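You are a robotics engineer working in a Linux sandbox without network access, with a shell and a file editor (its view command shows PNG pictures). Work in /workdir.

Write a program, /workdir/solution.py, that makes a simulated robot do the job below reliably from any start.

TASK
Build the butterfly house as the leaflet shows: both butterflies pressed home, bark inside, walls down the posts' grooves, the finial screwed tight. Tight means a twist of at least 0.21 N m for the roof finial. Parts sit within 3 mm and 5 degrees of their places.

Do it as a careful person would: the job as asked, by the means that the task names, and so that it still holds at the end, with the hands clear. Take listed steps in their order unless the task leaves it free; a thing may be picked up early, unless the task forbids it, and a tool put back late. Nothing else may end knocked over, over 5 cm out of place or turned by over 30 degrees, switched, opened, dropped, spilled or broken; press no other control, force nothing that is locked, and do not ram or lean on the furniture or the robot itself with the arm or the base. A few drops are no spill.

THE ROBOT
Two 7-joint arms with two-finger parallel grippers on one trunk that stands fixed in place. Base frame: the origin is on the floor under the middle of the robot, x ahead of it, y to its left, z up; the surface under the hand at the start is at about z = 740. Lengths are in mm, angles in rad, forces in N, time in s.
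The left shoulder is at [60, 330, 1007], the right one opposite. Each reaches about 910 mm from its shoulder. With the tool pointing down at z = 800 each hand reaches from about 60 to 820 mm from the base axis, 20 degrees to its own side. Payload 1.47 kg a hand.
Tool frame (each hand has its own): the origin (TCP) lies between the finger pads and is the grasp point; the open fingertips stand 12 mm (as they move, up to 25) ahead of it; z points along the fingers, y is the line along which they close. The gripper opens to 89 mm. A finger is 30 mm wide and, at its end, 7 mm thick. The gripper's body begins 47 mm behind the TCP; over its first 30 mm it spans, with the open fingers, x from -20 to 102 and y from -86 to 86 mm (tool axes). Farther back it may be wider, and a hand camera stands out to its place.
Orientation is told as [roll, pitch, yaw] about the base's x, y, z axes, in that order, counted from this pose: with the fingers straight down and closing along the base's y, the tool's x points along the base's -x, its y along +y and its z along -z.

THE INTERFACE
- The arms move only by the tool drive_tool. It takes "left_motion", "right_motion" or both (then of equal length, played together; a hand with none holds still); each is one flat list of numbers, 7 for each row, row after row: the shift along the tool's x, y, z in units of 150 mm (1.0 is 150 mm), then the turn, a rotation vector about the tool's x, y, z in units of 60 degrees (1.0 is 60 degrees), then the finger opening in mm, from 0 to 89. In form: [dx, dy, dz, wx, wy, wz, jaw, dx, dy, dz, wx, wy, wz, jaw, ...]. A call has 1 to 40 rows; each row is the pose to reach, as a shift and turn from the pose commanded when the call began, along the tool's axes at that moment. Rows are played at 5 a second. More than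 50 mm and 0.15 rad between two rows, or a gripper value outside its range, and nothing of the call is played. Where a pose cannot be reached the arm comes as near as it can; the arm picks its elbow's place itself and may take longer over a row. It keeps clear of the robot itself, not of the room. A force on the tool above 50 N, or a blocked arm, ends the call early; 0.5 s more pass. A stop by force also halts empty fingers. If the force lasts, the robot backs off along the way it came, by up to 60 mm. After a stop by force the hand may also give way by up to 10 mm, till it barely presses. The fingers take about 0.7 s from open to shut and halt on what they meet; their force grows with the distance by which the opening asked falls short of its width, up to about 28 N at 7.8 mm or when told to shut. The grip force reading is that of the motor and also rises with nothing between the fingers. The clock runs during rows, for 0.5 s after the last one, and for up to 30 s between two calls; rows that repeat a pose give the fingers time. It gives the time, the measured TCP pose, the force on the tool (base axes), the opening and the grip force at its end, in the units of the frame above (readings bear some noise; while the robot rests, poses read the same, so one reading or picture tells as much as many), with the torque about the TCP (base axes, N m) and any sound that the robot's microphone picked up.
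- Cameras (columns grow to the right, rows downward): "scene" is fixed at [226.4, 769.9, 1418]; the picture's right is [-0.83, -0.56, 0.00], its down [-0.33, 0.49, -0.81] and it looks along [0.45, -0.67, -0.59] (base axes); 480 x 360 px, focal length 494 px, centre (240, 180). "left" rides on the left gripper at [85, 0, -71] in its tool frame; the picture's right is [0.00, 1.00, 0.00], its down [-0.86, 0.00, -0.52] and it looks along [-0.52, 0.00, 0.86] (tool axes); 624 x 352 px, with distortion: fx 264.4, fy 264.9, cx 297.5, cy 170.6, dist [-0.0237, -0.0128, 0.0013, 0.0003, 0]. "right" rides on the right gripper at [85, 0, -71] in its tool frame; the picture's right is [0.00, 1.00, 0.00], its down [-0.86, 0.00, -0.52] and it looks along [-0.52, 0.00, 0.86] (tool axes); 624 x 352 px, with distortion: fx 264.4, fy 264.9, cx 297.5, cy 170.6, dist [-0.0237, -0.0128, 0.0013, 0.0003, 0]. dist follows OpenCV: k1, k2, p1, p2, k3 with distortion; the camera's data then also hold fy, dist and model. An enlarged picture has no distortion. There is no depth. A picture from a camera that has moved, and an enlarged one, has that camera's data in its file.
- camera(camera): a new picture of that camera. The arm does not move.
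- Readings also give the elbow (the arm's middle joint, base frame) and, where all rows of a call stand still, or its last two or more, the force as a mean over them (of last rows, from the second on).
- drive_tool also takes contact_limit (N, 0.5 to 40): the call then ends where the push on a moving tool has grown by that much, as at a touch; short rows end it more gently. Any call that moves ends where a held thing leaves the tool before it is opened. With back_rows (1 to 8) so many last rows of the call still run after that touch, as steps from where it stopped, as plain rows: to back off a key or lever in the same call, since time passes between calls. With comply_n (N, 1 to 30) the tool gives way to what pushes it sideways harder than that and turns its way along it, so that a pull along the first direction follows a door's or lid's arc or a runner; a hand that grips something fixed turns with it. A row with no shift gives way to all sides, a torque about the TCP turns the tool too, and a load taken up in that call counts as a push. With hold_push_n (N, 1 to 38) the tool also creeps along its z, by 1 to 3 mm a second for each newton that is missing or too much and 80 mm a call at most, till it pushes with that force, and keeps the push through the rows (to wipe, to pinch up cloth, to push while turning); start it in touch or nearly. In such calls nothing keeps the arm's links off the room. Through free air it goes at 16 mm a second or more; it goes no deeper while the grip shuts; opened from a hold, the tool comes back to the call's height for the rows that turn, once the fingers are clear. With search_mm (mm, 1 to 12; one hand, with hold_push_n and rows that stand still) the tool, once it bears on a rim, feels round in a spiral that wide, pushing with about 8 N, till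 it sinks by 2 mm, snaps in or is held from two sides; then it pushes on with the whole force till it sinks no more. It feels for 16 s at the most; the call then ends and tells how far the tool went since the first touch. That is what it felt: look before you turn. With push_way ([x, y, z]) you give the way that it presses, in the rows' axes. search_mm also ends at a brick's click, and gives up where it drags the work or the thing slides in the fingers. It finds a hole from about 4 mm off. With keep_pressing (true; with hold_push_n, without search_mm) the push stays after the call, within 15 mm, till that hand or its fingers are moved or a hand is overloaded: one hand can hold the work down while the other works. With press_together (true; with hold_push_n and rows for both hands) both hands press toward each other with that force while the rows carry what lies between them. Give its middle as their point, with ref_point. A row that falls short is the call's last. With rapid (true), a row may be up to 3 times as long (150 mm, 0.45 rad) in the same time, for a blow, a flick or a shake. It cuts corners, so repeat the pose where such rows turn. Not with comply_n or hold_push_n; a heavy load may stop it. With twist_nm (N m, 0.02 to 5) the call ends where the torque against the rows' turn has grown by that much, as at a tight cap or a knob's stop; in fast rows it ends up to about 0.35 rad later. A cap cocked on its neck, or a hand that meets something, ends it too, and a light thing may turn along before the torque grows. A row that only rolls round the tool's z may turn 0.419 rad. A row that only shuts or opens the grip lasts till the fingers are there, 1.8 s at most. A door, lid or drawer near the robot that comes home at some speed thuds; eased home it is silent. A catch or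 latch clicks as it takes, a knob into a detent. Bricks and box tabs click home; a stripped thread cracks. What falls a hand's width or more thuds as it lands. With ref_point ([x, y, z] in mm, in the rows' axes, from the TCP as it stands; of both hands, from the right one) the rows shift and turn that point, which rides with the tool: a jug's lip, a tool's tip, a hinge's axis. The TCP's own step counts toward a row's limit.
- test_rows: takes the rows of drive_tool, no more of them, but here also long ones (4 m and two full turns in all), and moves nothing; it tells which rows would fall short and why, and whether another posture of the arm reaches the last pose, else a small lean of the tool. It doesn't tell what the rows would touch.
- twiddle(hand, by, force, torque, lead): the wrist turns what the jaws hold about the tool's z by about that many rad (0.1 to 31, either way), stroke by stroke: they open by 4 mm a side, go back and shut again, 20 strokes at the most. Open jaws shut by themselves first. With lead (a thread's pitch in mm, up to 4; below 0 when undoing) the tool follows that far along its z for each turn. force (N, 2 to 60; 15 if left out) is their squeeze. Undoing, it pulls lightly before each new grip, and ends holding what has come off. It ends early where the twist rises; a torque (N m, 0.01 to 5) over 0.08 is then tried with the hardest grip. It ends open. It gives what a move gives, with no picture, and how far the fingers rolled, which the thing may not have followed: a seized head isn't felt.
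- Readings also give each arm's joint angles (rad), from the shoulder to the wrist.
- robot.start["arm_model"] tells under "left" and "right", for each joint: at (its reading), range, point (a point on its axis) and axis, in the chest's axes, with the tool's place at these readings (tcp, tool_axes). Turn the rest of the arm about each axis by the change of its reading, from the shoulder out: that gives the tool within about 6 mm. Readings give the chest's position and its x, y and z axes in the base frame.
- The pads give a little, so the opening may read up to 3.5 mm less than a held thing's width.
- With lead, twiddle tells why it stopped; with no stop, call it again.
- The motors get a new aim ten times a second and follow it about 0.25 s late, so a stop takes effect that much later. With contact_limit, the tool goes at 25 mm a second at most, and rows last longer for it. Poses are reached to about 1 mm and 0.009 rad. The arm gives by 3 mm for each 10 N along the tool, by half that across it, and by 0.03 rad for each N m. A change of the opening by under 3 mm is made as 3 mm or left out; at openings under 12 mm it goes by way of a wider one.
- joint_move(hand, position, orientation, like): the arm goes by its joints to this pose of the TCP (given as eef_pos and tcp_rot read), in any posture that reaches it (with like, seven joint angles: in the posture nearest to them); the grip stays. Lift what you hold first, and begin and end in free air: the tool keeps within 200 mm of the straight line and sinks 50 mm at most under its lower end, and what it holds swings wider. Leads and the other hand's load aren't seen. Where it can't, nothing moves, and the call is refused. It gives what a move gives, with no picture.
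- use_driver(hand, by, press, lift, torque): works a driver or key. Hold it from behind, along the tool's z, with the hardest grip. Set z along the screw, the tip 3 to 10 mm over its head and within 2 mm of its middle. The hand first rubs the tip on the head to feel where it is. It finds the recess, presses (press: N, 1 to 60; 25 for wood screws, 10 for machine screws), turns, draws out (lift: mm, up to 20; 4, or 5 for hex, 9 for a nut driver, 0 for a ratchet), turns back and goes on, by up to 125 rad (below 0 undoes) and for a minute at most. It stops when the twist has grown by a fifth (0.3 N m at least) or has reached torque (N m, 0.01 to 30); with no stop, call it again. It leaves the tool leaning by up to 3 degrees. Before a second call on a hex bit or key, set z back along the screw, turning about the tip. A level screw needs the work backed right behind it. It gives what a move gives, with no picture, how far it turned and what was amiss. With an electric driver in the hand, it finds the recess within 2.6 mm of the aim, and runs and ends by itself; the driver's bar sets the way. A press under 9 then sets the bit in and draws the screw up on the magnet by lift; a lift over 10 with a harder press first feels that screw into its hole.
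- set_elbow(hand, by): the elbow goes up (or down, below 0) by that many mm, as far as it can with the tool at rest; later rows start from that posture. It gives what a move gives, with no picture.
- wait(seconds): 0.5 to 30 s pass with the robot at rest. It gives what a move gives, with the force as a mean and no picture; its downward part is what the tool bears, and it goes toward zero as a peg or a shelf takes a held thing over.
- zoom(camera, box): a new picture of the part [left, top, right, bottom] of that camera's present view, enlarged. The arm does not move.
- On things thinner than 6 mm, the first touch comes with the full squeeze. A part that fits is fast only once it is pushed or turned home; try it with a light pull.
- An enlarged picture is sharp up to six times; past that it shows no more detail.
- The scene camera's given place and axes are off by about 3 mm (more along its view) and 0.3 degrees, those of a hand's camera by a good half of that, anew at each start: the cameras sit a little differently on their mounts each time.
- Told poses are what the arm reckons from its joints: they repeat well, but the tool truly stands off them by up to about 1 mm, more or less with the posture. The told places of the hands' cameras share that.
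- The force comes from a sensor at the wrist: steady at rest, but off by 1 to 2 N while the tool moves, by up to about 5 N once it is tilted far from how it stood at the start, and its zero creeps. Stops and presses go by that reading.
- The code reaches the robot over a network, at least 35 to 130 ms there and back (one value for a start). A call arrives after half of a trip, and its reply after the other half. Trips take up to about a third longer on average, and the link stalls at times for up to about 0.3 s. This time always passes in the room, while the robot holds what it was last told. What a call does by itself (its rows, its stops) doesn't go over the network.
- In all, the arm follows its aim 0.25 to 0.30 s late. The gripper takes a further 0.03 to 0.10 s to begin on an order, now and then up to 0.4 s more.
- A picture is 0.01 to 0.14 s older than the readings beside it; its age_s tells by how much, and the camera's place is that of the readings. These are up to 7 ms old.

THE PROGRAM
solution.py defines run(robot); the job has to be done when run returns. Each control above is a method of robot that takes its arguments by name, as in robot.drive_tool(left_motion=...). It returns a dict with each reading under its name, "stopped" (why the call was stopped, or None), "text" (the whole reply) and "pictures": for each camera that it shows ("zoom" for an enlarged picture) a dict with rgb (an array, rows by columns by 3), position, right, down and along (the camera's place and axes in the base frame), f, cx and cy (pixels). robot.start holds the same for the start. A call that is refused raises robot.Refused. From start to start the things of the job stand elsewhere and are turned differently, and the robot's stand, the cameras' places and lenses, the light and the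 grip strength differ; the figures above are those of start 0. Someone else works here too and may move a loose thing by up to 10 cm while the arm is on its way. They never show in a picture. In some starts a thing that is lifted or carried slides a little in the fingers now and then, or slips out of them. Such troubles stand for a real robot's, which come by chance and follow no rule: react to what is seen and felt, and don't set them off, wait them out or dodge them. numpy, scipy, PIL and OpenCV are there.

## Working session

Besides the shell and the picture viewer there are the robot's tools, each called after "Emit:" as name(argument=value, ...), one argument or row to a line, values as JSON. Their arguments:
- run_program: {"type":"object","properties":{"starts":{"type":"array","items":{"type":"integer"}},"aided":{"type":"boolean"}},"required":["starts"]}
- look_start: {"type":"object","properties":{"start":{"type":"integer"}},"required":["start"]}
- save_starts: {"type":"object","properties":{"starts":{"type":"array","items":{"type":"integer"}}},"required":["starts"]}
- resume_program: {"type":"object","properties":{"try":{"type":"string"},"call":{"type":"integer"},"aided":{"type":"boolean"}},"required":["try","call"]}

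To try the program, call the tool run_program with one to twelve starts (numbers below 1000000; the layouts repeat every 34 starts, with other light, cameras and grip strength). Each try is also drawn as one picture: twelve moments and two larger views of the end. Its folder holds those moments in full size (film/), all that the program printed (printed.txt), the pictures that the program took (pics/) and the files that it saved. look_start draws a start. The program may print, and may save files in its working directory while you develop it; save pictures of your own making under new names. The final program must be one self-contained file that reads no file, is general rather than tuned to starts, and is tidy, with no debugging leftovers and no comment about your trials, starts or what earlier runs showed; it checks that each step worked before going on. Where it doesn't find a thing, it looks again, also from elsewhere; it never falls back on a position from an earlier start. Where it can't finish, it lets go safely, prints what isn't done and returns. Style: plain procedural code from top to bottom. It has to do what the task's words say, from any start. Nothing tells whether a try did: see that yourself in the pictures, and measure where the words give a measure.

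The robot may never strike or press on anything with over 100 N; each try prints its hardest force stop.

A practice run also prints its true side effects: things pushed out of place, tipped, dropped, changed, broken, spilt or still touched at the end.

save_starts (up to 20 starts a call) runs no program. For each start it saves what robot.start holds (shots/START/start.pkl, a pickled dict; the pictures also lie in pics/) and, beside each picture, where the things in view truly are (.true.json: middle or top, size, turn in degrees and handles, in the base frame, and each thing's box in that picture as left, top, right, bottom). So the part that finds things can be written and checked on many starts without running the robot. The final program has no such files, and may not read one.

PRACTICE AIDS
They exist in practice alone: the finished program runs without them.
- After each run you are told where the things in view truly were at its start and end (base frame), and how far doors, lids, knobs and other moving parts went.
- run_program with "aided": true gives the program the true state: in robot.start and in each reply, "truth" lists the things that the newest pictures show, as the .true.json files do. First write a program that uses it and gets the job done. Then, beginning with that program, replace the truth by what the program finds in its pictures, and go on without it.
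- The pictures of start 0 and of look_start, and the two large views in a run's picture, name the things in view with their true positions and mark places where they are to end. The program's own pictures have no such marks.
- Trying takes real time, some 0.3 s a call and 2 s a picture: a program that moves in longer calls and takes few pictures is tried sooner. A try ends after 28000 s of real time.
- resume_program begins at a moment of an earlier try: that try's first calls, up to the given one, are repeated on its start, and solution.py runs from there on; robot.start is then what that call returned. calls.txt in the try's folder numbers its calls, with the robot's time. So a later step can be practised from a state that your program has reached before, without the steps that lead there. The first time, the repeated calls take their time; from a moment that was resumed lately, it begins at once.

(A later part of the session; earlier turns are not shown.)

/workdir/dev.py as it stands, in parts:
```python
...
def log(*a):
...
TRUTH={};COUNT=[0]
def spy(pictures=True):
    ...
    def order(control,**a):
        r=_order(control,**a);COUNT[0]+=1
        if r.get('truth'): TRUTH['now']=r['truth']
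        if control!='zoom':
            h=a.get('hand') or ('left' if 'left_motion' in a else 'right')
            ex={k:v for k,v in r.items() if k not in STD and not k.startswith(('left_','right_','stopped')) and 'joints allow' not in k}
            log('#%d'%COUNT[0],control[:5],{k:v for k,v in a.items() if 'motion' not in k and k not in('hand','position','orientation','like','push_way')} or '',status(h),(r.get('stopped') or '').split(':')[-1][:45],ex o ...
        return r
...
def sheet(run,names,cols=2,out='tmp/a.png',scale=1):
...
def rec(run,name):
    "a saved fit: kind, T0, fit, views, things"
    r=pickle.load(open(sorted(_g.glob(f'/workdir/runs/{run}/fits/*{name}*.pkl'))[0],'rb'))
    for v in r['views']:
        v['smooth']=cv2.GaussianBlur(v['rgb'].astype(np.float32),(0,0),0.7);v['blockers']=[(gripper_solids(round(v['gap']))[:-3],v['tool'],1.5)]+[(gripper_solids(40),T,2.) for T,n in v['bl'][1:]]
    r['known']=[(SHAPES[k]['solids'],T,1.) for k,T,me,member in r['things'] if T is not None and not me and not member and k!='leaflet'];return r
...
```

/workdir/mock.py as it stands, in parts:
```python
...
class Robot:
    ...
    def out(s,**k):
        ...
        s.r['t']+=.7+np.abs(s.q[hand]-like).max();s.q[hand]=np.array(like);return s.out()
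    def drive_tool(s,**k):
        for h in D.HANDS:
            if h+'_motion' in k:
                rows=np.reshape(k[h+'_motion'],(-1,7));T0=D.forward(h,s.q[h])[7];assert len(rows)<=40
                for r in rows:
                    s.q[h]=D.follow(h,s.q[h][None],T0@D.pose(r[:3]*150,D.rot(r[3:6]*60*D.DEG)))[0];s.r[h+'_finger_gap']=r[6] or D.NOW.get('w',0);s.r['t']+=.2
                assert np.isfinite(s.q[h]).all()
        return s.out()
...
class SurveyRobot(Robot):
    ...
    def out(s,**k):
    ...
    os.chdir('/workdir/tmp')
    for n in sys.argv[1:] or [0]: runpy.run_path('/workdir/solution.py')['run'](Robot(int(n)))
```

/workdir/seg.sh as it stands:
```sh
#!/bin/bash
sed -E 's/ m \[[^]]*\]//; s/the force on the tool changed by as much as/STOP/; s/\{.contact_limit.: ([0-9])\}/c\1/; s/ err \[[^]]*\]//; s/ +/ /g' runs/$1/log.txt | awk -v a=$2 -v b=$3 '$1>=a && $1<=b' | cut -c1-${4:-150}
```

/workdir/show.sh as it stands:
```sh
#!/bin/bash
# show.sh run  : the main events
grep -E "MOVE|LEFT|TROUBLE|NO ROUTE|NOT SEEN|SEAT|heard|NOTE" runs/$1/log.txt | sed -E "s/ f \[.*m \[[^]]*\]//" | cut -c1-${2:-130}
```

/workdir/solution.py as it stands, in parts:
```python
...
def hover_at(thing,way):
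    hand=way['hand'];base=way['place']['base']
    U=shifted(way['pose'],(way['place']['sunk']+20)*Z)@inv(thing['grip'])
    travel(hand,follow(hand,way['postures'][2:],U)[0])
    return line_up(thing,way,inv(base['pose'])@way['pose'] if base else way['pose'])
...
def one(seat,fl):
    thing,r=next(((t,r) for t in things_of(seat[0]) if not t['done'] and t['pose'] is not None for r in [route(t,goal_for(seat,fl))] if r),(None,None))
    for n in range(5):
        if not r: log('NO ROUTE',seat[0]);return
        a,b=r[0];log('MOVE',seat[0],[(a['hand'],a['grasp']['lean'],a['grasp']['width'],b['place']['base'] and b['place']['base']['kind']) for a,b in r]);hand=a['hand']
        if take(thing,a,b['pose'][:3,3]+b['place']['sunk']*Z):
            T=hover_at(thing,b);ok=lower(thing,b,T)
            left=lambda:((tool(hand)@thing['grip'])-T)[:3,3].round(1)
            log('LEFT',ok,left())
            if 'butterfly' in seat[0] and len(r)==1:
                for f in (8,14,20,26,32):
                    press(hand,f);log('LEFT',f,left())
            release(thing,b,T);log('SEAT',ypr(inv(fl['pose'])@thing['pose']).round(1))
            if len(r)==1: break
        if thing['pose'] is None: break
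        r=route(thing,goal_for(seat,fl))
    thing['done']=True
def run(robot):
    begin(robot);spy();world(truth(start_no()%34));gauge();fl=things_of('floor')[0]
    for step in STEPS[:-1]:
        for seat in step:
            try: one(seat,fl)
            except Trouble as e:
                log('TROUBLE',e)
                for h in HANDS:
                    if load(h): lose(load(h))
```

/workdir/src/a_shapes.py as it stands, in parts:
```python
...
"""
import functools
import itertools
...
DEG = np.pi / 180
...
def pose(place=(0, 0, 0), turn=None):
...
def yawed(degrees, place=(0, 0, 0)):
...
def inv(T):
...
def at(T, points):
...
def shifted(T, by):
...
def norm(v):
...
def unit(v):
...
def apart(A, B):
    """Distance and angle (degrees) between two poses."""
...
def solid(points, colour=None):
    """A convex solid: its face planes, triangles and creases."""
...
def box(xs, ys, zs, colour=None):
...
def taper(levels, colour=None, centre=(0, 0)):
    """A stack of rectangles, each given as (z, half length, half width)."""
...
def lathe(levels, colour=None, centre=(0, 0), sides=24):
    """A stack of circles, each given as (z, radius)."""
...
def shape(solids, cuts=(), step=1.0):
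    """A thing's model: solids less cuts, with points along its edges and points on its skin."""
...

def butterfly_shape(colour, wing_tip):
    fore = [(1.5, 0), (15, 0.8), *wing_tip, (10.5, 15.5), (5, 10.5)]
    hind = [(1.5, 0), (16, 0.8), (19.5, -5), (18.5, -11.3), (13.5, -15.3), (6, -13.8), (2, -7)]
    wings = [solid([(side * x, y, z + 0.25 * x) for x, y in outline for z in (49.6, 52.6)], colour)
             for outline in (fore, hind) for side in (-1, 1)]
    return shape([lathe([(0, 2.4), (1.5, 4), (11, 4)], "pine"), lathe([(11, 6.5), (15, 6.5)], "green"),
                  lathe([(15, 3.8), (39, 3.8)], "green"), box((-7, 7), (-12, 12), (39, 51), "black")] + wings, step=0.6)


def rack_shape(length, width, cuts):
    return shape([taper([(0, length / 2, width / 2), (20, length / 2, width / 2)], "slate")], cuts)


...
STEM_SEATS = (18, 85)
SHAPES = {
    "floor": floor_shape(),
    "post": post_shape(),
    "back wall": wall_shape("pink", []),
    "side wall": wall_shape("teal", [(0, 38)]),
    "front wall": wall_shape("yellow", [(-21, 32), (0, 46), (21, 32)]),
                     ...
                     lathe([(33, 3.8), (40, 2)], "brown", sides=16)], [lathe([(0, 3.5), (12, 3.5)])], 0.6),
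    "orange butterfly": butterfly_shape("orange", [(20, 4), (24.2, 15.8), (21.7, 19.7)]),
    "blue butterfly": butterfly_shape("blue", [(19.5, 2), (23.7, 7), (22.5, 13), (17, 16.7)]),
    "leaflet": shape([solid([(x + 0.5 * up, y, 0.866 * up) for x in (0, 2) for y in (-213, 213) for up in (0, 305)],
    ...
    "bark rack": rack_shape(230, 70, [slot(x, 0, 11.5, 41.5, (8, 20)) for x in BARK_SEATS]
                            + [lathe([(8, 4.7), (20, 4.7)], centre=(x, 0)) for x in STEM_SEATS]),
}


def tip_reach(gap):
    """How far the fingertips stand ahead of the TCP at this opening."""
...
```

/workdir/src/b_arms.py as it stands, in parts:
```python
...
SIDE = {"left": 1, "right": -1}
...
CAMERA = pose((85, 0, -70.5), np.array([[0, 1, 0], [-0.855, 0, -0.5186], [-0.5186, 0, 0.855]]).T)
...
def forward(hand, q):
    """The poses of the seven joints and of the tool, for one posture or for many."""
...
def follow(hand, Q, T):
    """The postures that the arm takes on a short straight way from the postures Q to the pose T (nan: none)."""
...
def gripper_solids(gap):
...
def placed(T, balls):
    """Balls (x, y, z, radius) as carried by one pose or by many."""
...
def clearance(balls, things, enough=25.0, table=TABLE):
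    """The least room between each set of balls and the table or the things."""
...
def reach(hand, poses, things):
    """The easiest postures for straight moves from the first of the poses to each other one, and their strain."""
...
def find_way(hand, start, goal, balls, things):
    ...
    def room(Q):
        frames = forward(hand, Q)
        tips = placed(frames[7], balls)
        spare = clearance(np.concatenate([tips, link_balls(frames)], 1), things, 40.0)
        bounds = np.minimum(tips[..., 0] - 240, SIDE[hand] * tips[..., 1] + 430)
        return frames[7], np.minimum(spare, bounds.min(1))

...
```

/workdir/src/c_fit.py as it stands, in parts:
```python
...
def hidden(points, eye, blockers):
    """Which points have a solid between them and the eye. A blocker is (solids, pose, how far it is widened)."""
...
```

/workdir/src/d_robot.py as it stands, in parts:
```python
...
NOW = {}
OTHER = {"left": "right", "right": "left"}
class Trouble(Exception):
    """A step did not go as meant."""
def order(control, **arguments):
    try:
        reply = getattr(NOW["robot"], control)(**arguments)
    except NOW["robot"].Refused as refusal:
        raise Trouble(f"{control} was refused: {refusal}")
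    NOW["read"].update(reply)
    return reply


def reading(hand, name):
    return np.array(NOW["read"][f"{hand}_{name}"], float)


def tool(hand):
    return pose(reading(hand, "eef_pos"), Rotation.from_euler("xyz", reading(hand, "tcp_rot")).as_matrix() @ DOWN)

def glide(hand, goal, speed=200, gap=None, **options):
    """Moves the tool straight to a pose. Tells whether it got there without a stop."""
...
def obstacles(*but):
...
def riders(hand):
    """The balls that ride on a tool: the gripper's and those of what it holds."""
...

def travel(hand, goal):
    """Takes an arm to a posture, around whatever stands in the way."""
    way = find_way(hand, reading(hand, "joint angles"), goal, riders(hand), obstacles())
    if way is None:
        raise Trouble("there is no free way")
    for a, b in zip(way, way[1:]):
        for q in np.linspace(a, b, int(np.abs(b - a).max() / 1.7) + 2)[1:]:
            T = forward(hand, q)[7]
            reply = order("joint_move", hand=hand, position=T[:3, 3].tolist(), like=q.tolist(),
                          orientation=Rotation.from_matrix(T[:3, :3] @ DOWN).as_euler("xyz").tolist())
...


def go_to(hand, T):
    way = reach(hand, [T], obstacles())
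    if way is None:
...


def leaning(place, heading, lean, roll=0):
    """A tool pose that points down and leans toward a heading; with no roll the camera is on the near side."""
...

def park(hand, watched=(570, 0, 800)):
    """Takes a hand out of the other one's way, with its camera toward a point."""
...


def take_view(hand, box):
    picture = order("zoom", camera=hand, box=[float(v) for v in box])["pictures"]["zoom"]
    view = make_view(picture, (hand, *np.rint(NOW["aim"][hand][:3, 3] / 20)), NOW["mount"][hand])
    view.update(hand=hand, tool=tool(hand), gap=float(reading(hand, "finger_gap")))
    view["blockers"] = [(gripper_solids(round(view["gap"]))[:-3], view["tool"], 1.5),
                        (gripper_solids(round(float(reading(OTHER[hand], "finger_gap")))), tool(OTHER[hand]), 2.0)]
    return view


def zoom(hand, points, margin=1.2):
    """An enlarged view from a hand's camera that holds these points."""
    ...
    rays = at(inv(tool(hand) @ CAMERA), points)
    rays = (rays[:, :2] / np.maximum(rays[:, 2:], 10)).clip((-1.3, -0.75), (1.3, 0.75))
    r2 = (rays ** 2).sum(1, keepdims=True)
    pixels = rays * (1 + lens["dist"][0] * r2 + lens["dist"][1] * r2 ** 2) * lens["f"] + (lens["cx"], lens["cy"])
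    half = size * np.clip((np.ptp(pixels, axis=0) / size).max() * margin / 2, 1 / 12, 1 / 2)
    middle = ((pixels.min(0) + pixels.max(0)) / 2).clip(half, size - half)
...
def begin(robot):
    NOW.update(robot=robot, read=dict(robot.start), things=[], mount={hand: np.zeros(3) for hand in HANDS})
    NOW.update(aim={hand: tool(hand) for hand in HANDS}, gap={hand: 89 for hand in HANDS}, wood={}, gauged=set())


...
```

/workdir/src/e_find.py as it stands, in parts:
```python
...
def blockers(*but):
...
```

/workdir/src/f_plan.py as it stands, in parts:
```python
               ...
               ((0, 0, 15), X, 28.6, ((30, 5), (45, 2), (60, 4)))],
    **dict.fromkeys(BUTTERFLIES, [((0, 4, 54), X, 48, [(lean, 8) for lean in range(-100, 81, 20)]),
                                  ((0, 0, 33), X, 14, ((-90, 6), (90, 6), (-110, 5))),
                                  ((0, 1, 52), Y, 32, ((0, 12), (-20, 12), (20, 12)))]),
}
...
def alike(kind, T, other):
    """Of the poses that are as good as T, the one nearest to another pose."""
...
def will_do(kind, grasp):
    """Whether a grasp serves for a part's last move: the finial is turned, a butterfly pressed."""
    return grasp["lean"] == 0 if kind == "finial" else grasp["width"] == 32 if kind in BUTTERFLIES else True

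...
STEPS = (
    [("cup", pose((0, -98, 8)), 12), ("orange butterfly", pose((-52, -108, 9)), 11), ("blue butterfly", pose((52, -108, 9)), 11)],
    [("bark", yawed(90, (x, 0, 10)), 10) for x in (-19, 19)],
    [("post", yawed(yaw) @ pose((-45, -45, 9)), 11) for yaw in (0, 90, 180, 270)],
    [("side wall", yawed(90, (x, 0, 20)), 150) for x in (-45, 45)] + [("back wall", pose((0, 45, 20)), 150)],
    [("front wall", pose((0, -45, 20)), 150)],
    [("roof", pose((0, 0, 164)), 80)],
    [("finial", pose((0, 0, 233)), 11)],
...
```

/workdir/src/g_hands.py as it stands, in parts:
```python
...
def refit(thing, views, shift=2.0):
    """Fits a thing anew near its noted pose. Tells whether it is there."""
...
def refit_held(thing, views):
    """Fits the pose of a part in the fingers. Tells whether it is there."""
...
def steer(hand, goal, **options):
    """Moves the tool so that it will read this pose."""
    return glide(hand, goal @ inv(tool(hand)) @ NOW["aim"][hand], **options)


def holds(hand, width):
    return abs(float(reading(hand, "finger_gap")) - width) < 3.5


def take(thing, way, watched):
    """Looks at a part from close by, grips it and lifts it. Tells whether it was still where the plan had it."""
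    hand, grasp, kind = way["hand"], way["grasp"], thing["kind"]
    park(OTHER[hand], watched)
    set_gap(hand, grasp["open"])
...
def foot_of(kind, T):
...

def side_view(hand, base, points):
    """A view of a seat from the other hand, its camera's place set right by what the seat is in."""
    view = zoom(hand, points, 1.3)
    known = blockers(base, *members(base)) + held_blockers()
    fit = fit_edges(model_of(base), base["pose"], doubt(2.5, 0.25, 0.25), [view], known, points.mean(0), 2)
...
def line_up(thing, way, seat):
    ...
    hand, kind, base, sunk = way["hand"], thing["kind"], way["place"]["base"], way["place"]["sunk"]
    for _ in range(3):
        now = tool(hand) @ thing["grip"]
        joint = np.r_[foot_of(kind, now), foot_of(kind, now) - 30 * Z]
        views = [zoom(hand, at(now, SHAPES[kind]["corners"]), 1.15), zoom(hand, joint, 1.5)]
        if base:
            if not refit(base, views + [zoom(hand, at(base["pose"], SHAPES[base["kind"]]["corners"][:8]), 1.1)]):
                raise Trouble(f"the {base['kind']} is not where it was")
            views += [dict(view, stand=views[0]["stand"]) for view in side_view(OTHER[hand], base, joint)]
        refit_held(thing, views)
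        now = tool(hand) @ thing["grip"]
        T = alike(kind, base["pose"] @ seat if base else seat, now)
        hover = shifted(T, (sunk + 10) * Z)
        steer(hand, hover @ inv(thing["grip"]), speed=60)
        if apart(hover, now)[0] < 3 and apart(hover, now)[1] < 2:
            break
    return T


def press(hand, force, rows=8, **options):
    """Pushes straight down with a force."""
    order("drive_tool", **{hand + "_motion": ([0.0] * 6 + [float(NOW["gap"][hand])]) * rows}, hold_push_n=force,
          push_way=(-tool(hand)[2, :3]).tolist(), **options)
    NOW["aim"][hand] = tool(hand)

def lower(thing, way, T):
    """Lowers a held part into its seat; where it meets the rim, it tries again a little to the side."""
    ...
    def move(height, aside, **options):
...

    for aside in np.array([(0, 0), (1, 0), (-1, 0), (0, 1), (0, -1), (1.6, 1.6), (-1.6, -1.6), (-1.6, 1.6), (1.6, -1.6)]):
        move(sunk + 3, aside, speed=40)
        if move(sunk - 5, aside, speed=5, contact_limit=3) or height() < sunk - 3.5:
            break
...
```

View /workdir/tmp/a.png

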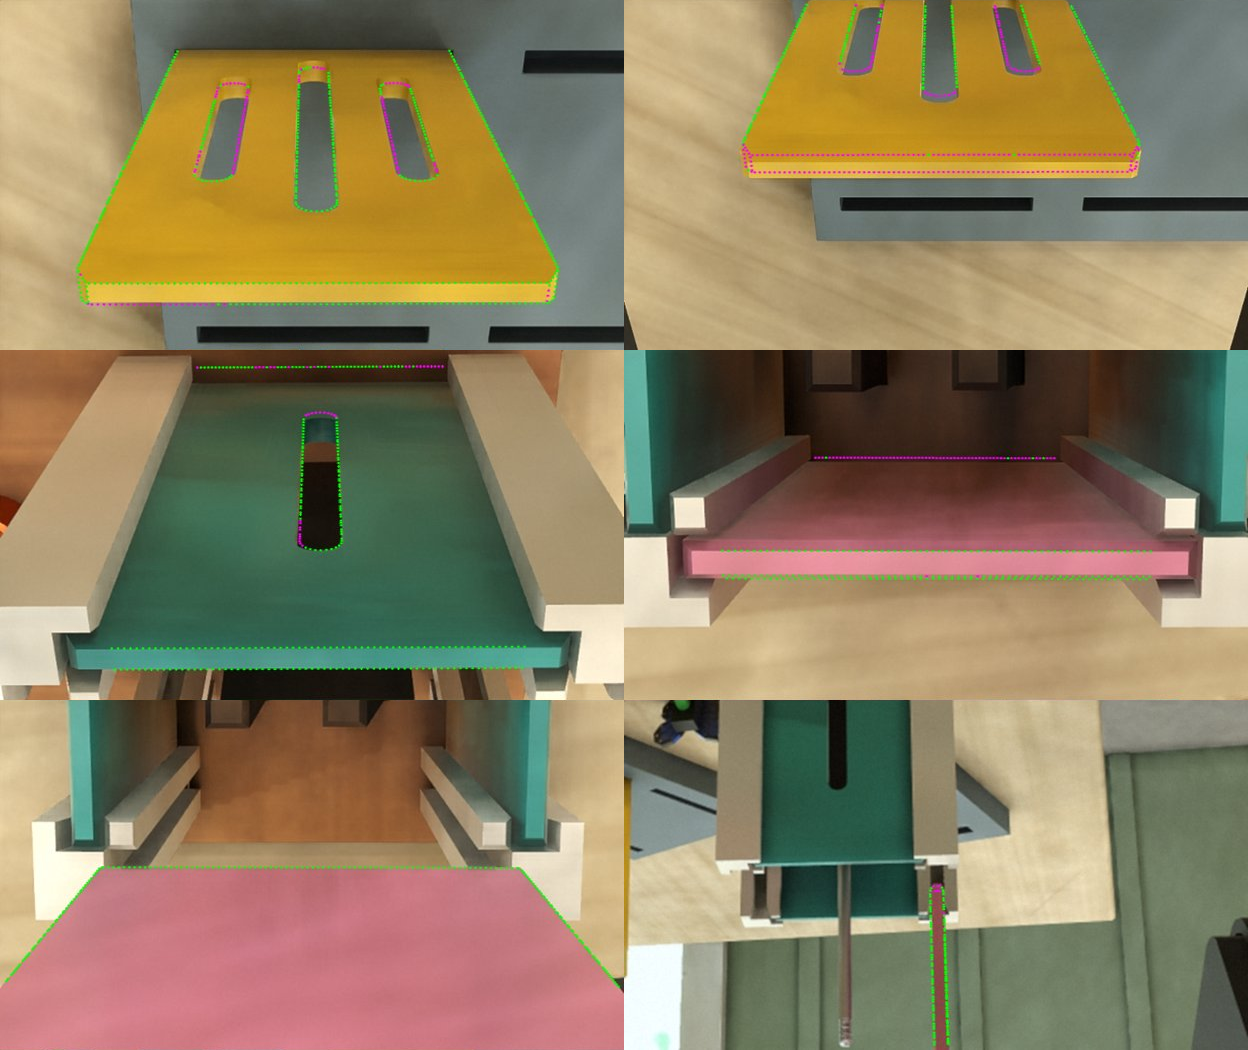

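```bash
cd /workdir
python3 - <<'EOF'
p='/workdir/src/a_shapes.py';s=open(p).read()
a=s.index("def butterfly_shape");b=s.index("def rack_shape")
s=s[:a]+'''def butterfly_shape(colour, fore):
    hind = [(15, 0), (19.9, -4.5), (19.4, -11), (13.4, -15.7), (6.4, -14.1), (2.3, -8)]
    wings = [solid([(side * x, y, z + 0.25 * x) for x, y in [(1.5, 0)] + outline for z in (49.8, 52.8)], colour)
             for outline in (fore, hind) for side in (-1, 1)]
    return shape([lathe([(0, 2.7), (1.3, 4), (11, 4)], "pine"), lathe([(11, 6.7), (15, 6.7)], "green"),
                  lathe([(15, 3.8), (38.9, 3.8)], "green"), box((-7, 7), (-11.8, 11.8), (38.9, 51.5), "black")] + wings,
                 step=0.6)


'''+s[b:]
s=s.replace('[(20, 4), (24.2, 15.8), (21.7, 19.7)]','[(19.2, 2.5), (22.5, 6.9), (24.1, 15.4), (21.9, 20), (11.9, 17.1), (4, 10.6)]')
s=s.replace('[(19.5, 2), (23.7, 7), (22.5, 13), (17, 16.7)]','[(19.9, 1.3), (23.7, 7), (23, 13.1), (17.7, 17.1), (9.7, 16.4), (3.7, 11.4)]')
s=s.replace('''centre=(x, 0)) for x in STEM_SEATS]),
''','''centre=(x, 0)) for x in STEM_SEATS]),
    "wrist": shape([taper([(-250, 52, 52), (-150, 45, 45)], "ivory")], step=10),
    "hand": shape([box((-58, 108), (-86, 86), (-150, 25), "black")], step=10),
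    "forearm": shape([taper([(-330, 55, 55), (50, 55, 55)], "ivory", (-15, 0))], step=10),
''')
open(p,'w').write(s)
p='/workdir/src/b_arms.py';s=open(p).read()
s=s.replace('''        bounds = np.minimum(tips[..., 0] - 240, SIDE[hand] * tips[..., 1] + 430)
        return frames[7], np.minimum(spare, bounds.min(1))''','''        return frames[7], np.minimum(spare, tips[..., 0].min(1) - 240)''')
open(p,'w').write(s)
p='/workdir/src/d_robot.py';s=open(p).read()
s=s.replace('''    NOW["read"].update(reply)
    return reply
''','''    NOW["read"].update(reply)
    NOW["at rest"] = control in ("wait", "zoom")
    return reply


def rest():
    """Lets the arms come to rest, before they look or measure."""
    if not NOW["at rest"]:
        order("wait", seconds=0.5)
''')
s=s.replace('''def travel(hand, goal):''','''def arm_things(hand):
    """An arm as things that the other one has to keep clear of."""
    frames = forward(hand, reading(hand, "joint angles"))
    return [dict(kind=kind, pose=frames[k]) for kind, k in (("hand", 7), ("wrist", 7), ("forearm", 4))]


def travel(hand, goal):''')
s=s.replace("riders(hand), obstacles())","riders(hand), obstacles() + arm_things(OTHER[hand]))")
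s=s.replace("    way = reach(hand, [T], obstacles())","    way = reach(hand, [T], obstacles() + arm_things(OTHER[hand]))")
a=s.index("def park(");b=s.index("def take_view")
s=s[:a]+'''def facing(place, point):
    """A tool pose from which the camera sees a point well above the fingers."""
    x, y, z = np.subtract(point, place)
    return leaning(place, np.arctan2(y, x) / DEG, np.clip(np.arctan2(np.hypot(x, y) + 90, -z) / DEG - 27, 0, 48))


def park(hand, watched=(570, 0, 800)):
    """Takes a hand out of the other one's way, with its camera toward a point."""
    T = facing((420, SIDE[hand] * 490, 1130), watched)
    distance, angle = apart(tool(hand), T)
    if distance > 10 or angle > 12:
        go_to(hand, T)


'''+s[b:]
s=s.replace('''def take_view(hand, box):
''','''def take_view(hand, box):
    rest()
''')
s=s.replace('''(gripper_solids(round(float(reading(OTHER[hand], "finger_gap")))), tool(OTHER[hand]), 2.0)]''','''*arm_blockers(OTHER[hand])]''')
s=s.replace('''def take_view(''','''def arm_blockers(hand):
    return [(gripper_solids(round(float(reading(hand, "finger_gap")))), tool(hand), 2.0)] \\
        + [(SHAPES[t["kind"]]["solids"], t["pose"], 0.0) for t in arm_things(hand)[1:]]


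def take_view(''')
s=s.replace('''    rays = (rays[:, :2] /''','''    least = min(max(1 / 12, lens["f"] / rays[:, 2].clip(10).mean() / 12), 1 / 2)
    rays = (rays[:, :2] /''').replace("* margin / 2, 1 / 12, 1 / 2)","* margin / 2, least, 1 / 2)")
s=s.replace("wood={}, gauged=set())",'wood={}, gauged=set())\n    NOW["at rest"] = True')
open(p,'w').write(s)
p='/workdir/src/g_hands.py';s=open(p).read()
s=s.replace('''    return glide(hand, goal @ inv(tool(hand)) @ NOW["aim"][hand], **options)
''','''    return glide(hand, goal @ inv(tool(hand)) @ NOW["aim"][hand], **options)


def trim(hand, goal, point):
    """Steers the tool until a point that it carries is where it would be with the tool at this pose."""
    for _ in range(4):
        steer(hand, goal, speed=40)
        rest()
        if norm((at(tool(hand), point) - at(goal, point))[:2]) < 0.35:
            break
''')
s=s.replace('''def side_view(hand, base, points):
    """A view of a seat from the other hand, its camera's place set right by what the seat is in."""
    view = zoom(hand, points, 1.3)
''','''def watch(hand, points):
    """Takes a free hand to where its camera sees these points best, across the other camera's line of sight."""
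    middle, known = points.mean(0), blockers() + arm_blockers(OTHER[hand])
    across = unit(at(tool(OTHER[hand]), CAMERA[:3, 3]) - middle)

    def merit(T):
        eye = at(T, CAMERA[:3, 3])
        return (1 - hidden(points, eye, known).mean()) * min(1, 1.3 * norm(np.cross(unit(eye - middle), across)))

    stands = [facing((x, SIDE[hand] * y, 1120), middle) for x, y in ((420, 490), (640, 380), (330, 260), (680, 170), (500, 100))]
    now = merit(tool(hand)) * (unit(middle - tool(hand)[:3, 3]) @ (tool(hand) @ CAMERA)[:3, 2] > 0.95)
    for T in sorted(stands, key=merit, reverse=True):
        if now > 0.7 or merit(T) < now + 0.15:
            break
        if clearance(placed(T, riders(hand)), obstacles() + arm_things(OTHER[hand]), 60.0) > 50:
            with contextlib.suppress(Trouble):
                go_to(hand, T)
                break


def side_view(hand, base, points):
    """A view of a seat from the other hand, its camera's place set right by what the seat is in."""
    view = zoom(hand, points, 1.3)
''')
a=s.index("    for _ in range(3):\n        now = tool(hand)");b=s.index("def press")
s=s[:a]+'''    for _ in range(3):
        rest()
        now = tool(hand) @ thing["grip"]
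        joint = np.r_[foot_of(kind, now), foot_of(kind, now) - 25 * Z]
        views = [zoom(hand, np.r_[joint, at(now, SHAPES[kind]["corners"])], 1.1)]
        if SHAPES[kind]["size"] > 100:
            views.append(zoom(hand, joint, 1.4))
        if base:
            if not refit(base, views + [zoom(hand, at(base["pose"], SHAPES[base["kind"]]["corners"][:8]), 1.1)]):
                raise Trouble(f"the {base['kind']} is not where it was")
            watch(OTHER[hand], np.r_[foot_of(kind, now), foot_of(kind, now) + 15 * Z, foot_of(kind, now) - 9 * Z])
            views += [dict(view, stand=views[0]["stand"]) for view in side_view(OTHER[hand], base, joint)]
        refit_held(thing, views)
        now = tool(hand) @ thing["grip"]
        T = alike(kind, base["pose"] @ seat if base else seat, now)
        hover = shifted(T, (sunk + 10) * Z)
        if apart(hover, now)[0] < 4 and apart(hover, now)[1] < 2:
            break
        steer(hand, hover @ inv(thing["grip"]), speed=60)
    return T


'''+s[b:]
a=s.index("    for aside in np.array(");b=s.index("        if move(sunk - 5")
s=s[:a]+'''    sight = unit((T[:3, 3] - at(tool(hand), CAMERA[:3, 3]))[:2])
    for along, across in ((0, 0), (1, 0), (-1, 0), (2, 0), (-2, 0), (0.5, 1), (-0.5, -1), (-0.5, 1), (0.5, -1), (3, 0), (-3, 0)):
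        aside = along * sight + across * sight[::-1] * (-1, 1)
        trim(hand, shifted(T, (*aside, sunk + 3)) @ inv(thing["grip"]), thing["grip"][:3, 3])
'''+s[b:]
open(p,'w').write(s)
p='/workdir/src/a_shapes.py';s=open(p).read();s=s.replace("import functools","import contextlib\nimport functools");open(p,'w').write(s)
p='/workdir/src/f_plan.py';s=open(p).read()
s=s.replace('yawed(90, (x, 0, 10)), 10)','yawed(90, (x, 0, 8)), 12)').replace("pose((0, 0, 164)), 80)","pose((0, 0, 163)), 81)").replace("Y, 32, ((0, 12)","Y, 33.5, ((0, 12)").replace('grasp["width"] == 32 if','grasp["width"] == 33.5 if').replace("X, 48, [","X, 47.5, [")
open(p,'w').write(s)
p='/workdir/mock.py';s=open(p).read()
s=s.replace("    def drive_tool(","    def wait(s,seconds):\n        s.r['t']+=seconds;return s.out()\n    def drive_tool(")
open(p,'w').write(s)
p='/workdir/dev.py';s=open(p).read()
s=s.replace("            h=a.get('hand') or ('left' if 'left_motion' in a else 'right')","            h=a.get('hand') or ('left' if 'left_motion' in a else 'right' if 'right_motion' in a else TRUTH.get('hand','left'));TRUTH['hand']=h")
s=s.replace("[(gripper_solids(40),T,2.) for T,n in v['bl'][1:]]","[(gripper_solids(40),T,2.) for T,n in v['bl'][1:2]]")
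open(p,'w').write(s)
p='/workdir/solution.py';s=open(p).read()
s=s.replace("T=hover_at(thing,b);ok=lower(thing,b,T)\n",'''T=hover_at(thing,b)
            if 'butterfly' in seat[0] and len(r)==1:
                trim(hand,shifted(T,14*Z)@inv(thing['grip']),thing['grip'][:3,3]);ok=steer(hand,T@inv(thing['grip']),speed=5,contact_limit=3)
            else: ok=lower(thing,b,T)
''').replace("for f in (8,14,20,26,32):","for f in (6,10,14,18,22,26,30):").replace("press(hand,f);log('LEFT',f,left())","press(hand,f);log('LEFT',f,left())\n                    if f>=10 and left()[2]>10.5: break")
s=s.replace("    travel(hand,follow(hand,way['postures'][2:],U)[0])","    travel(hand,follow(hand,way['postures'][2:],shifted(U,-8*Z))[0])")
s=s.replace("for step in STEPS[:-1]:","for step in STEPS[:1]:").replace("for seat in step:","for seat in step[1:]:")
open(p,'w').write(s)
EOF
OMP_NUM_THREADS=1 python3 smoke.py 0 3; tail -1 tmp/log.txt; grep TROU tmp/log.txt
```

```text
  99.9 SEAT [  52. -108.    9.   -0.    0.    0.]
```

Emit:
run_program(
  starts=[0,3],
  aided=true,
)

```text
start 0: the program ran to its end; ended at 192 s after 178 calls; force stops 0; side effects: none; picture: runs/015_start0/film.png
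truly, at the start (base frame, mm): butterfly house floor middle [570.0, 90.0, 862.0], turned 115.0 degrees; grooved corner post middle [531.0, 421.0, 829.0], turned 94.0 degrees; grooved corner post middle [534.0, 371.0, 829.0], turned 94.0 degrees; grooved corner post middle [538.0, 321.0, 829.0], turned -176.0 degrees; grooved corner post middle [541.0, 271.0, 829.0], turned -176.0 degrees; plain back wall middle [828.0, 392.0, 821.0], turned -112.0 degrees; one-slot side wall middle [735.0, 429.0, 821.0], turned -112.0 degrees; one-slot side wall middle [790.0, 295.0, 821.0], turned -112.0 degrees; three-slot front wall middle [697.0, 332.0, 821.0], turned -112.0 degrees; bark strip middle [510.0, -65.0, 810.0], turned -90.0 degrees; bark strip middle [510.0, -115.0, 810.0], turned -90.0 degrees; butterfly house roof middle [773.0, -149.0, 774.0], turned -22.0 degrees; copper nectar cup middle [440.0, -141.0, 754.0], turned 152.0 degrees; roof finial middle [436.0, -60.0, 754.0], turned -103.0 degrees; orange stem butterfly middle [624.0, -358.0, 752.0], turned -104.0 degrees; blue stem butterfly middle [510.0, -359.0, 752.0], turned -152.0 degrees
truly, at the end (base frame, mm): butterfly house floor middle [570.0, 90.0, 862.0], turned 115.0 degrees; grooved corner post middle [531.0, 421.0, 829.0], turned 94.0 degrees; grooved corner post middle [534.0, 371.0, 829.0], turned 94.0 degrees; grooved corner post middle [538.0, 321.0, 829.0], turned -176.0 degrees; grooved corner post middle [541.0, 271.0, 829.0], turned -176.0 degrees; plain back wall middle [828.0, 392.0, 821.0], turned -112.0 degrees; one-slot side wall middle [735.0, 429.0, 821.0], turned -112.0 degrees; one-slot side wall middle [790.0, 295.0, 821.0], turned -112.0 degrees; three-slot front wall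 middle [697.0, 332.0, 821.0], turned -112.0 degrees; bark strip middle [507.0, -64.0, 810.0], turned -90.0 degrees; bark strip middle [507.0, -115.0, 810.0], turned -91.0 degrees; butterfly house roof middle [773.0, -149.0, 774.0], turned -22.0 degrees; copper nectar cup middle [440.0, -141.0, 754.0], turned 152.0 degrees; roof finial middle [436.0, -60.0, 754.0], turned -103.0 degrees; orange stem butterfly middle [513.0, -168.0, 779.0], turned -104.0 degrees; blue stem butterfly middle [503.0, -168.0, 816.0], turned -80.0 degrees

start 3: the program ran to its end; ended at 160 s after 121 calls; force stops 0; side effects: none; picture: runs/015_start3/film.png
truly, at the start (base frame, mm): butterfly house floor middle [561.0, 122.0, 862.0], turned 84.0 degrees; grooved corner post middle [505.0, 471.0, 829.0], turned 106.0 degrees; grooved corner post middle [518.0, 423.0, 829.0], turned 106.0 degrees; grooved corner post middle [532.0, 374.0, 829.0], turned -164.0 degrees; grooved corner post middle [545.0, 326.0, 829.0], turned -164.0 degrees; plain back wall middle [761.0, 433.0, 821.0], turned -60.0 degrees; one-slot side wall middle [675.0, 383.0, 821.0], turned -60.0 degrees; one-slot side wall middle [814.0, 343.0, 821.0], turned -60.0 degrees; three-slot front wall middle [727.0, 293.0, 821.0], turned -60.0 degrees; bark strip middle [510.0, -65.0, 810.0], turned -90.0 degrees; bark strip middle [510.0, -115.0, 810.0], turned -90.0 degrees; butterfly house roof middle [687.0, -94.0, 774.0], turned -175.0 degrees; copper nectar cup middle [580.0, -337.0, 754.0], turned 9.0 degrees; roof finial middle [747.0, -262.0, 754.0], turned -157.0 degrees; orange stem butterfly middle [607.0, -232.0, 752.0], turned -31.0 degrees; blue stem butterfly middle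 [783.0, -342.0, 752.0], turned -50.0 degrees
truly, at the end (base frame, mm): butterfly house floor middle [561.0, 122.0, 862.0], turned 84.0 degrees; grooved corner post middle [505.0, 471.0, 829.0], turned 106.0 degrees; grooved corner post middle [518.0, 423.0, 829.0], turned 106.0 degrees; grooved corner post middle [532.0, 374.0, 829.0], turned -164.0 degrees; grooved corner post middle [545.0, 326.0, 829.0], turned -164.0 degrees; plain back wall middle [761.0, 433.0, 821.0], turned -60.0 degrees; one-slot side wall middle [675.0, 383.0, 821.0], turned -60.0 degrees; one-slot side wall middle [814.0, 343.0, 821.0], turned -60.0 degrees; three-slot front wall middle [727.0, 293.0, 821.0], turned -60.0 degrees; bark strip middle [510.0, -65.0, 810.0], turned -90.0 degrees; bark strip middle [510.0, -115.0, 810.0], turned -90.0 degrees; butterfly house roof middle [687.0, -94.0, 774.0], turned -175.0 degrees; copper nectar cup middle [580.0, -337.0, 754.0], turned 9.0 degrees; roof finial middle [747.0, -262.0, 754.0], turned -157.0 degrees; orange stem butterfly middle [512.0, -241.0, 778.0], turned -96.0 degrees; blue stem butterfly middle [639.0, 165.0, 779.0], turned 84.0 degrees
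```

```bash
cd /workdir; ls; ls src; wc -l src/*.py dev.py solution.py
```

```text
__pycache__
base.py
dev.py
kin.py
kin0.py
lay.py
mock.py
mont.py
ortho.py
pics
probe.py
runs
seg.sh
shots
show.sh
smoke.py
solution.py
src
start0
t1.py
t10.py
t11.py
t2.py
t3.py
t4.py
t5.py
t6.py
t7.py
t8.py
t9.py
tmp
truths.py
a_shapes.py
b_arms.py
c_fit.py
d_robot.py
e_find.py
f_plan.py
g_hands.py
  238 src/a_shapes.py
  214 src/b_arms.py
  170 src/c_fit.py
  164 src/d_robot.py
  262 src/e_find.py
  174 src/f_plan.py
  197 src/g_hands.py
  135 dev.py
   43 solution.py
 1597 total
```

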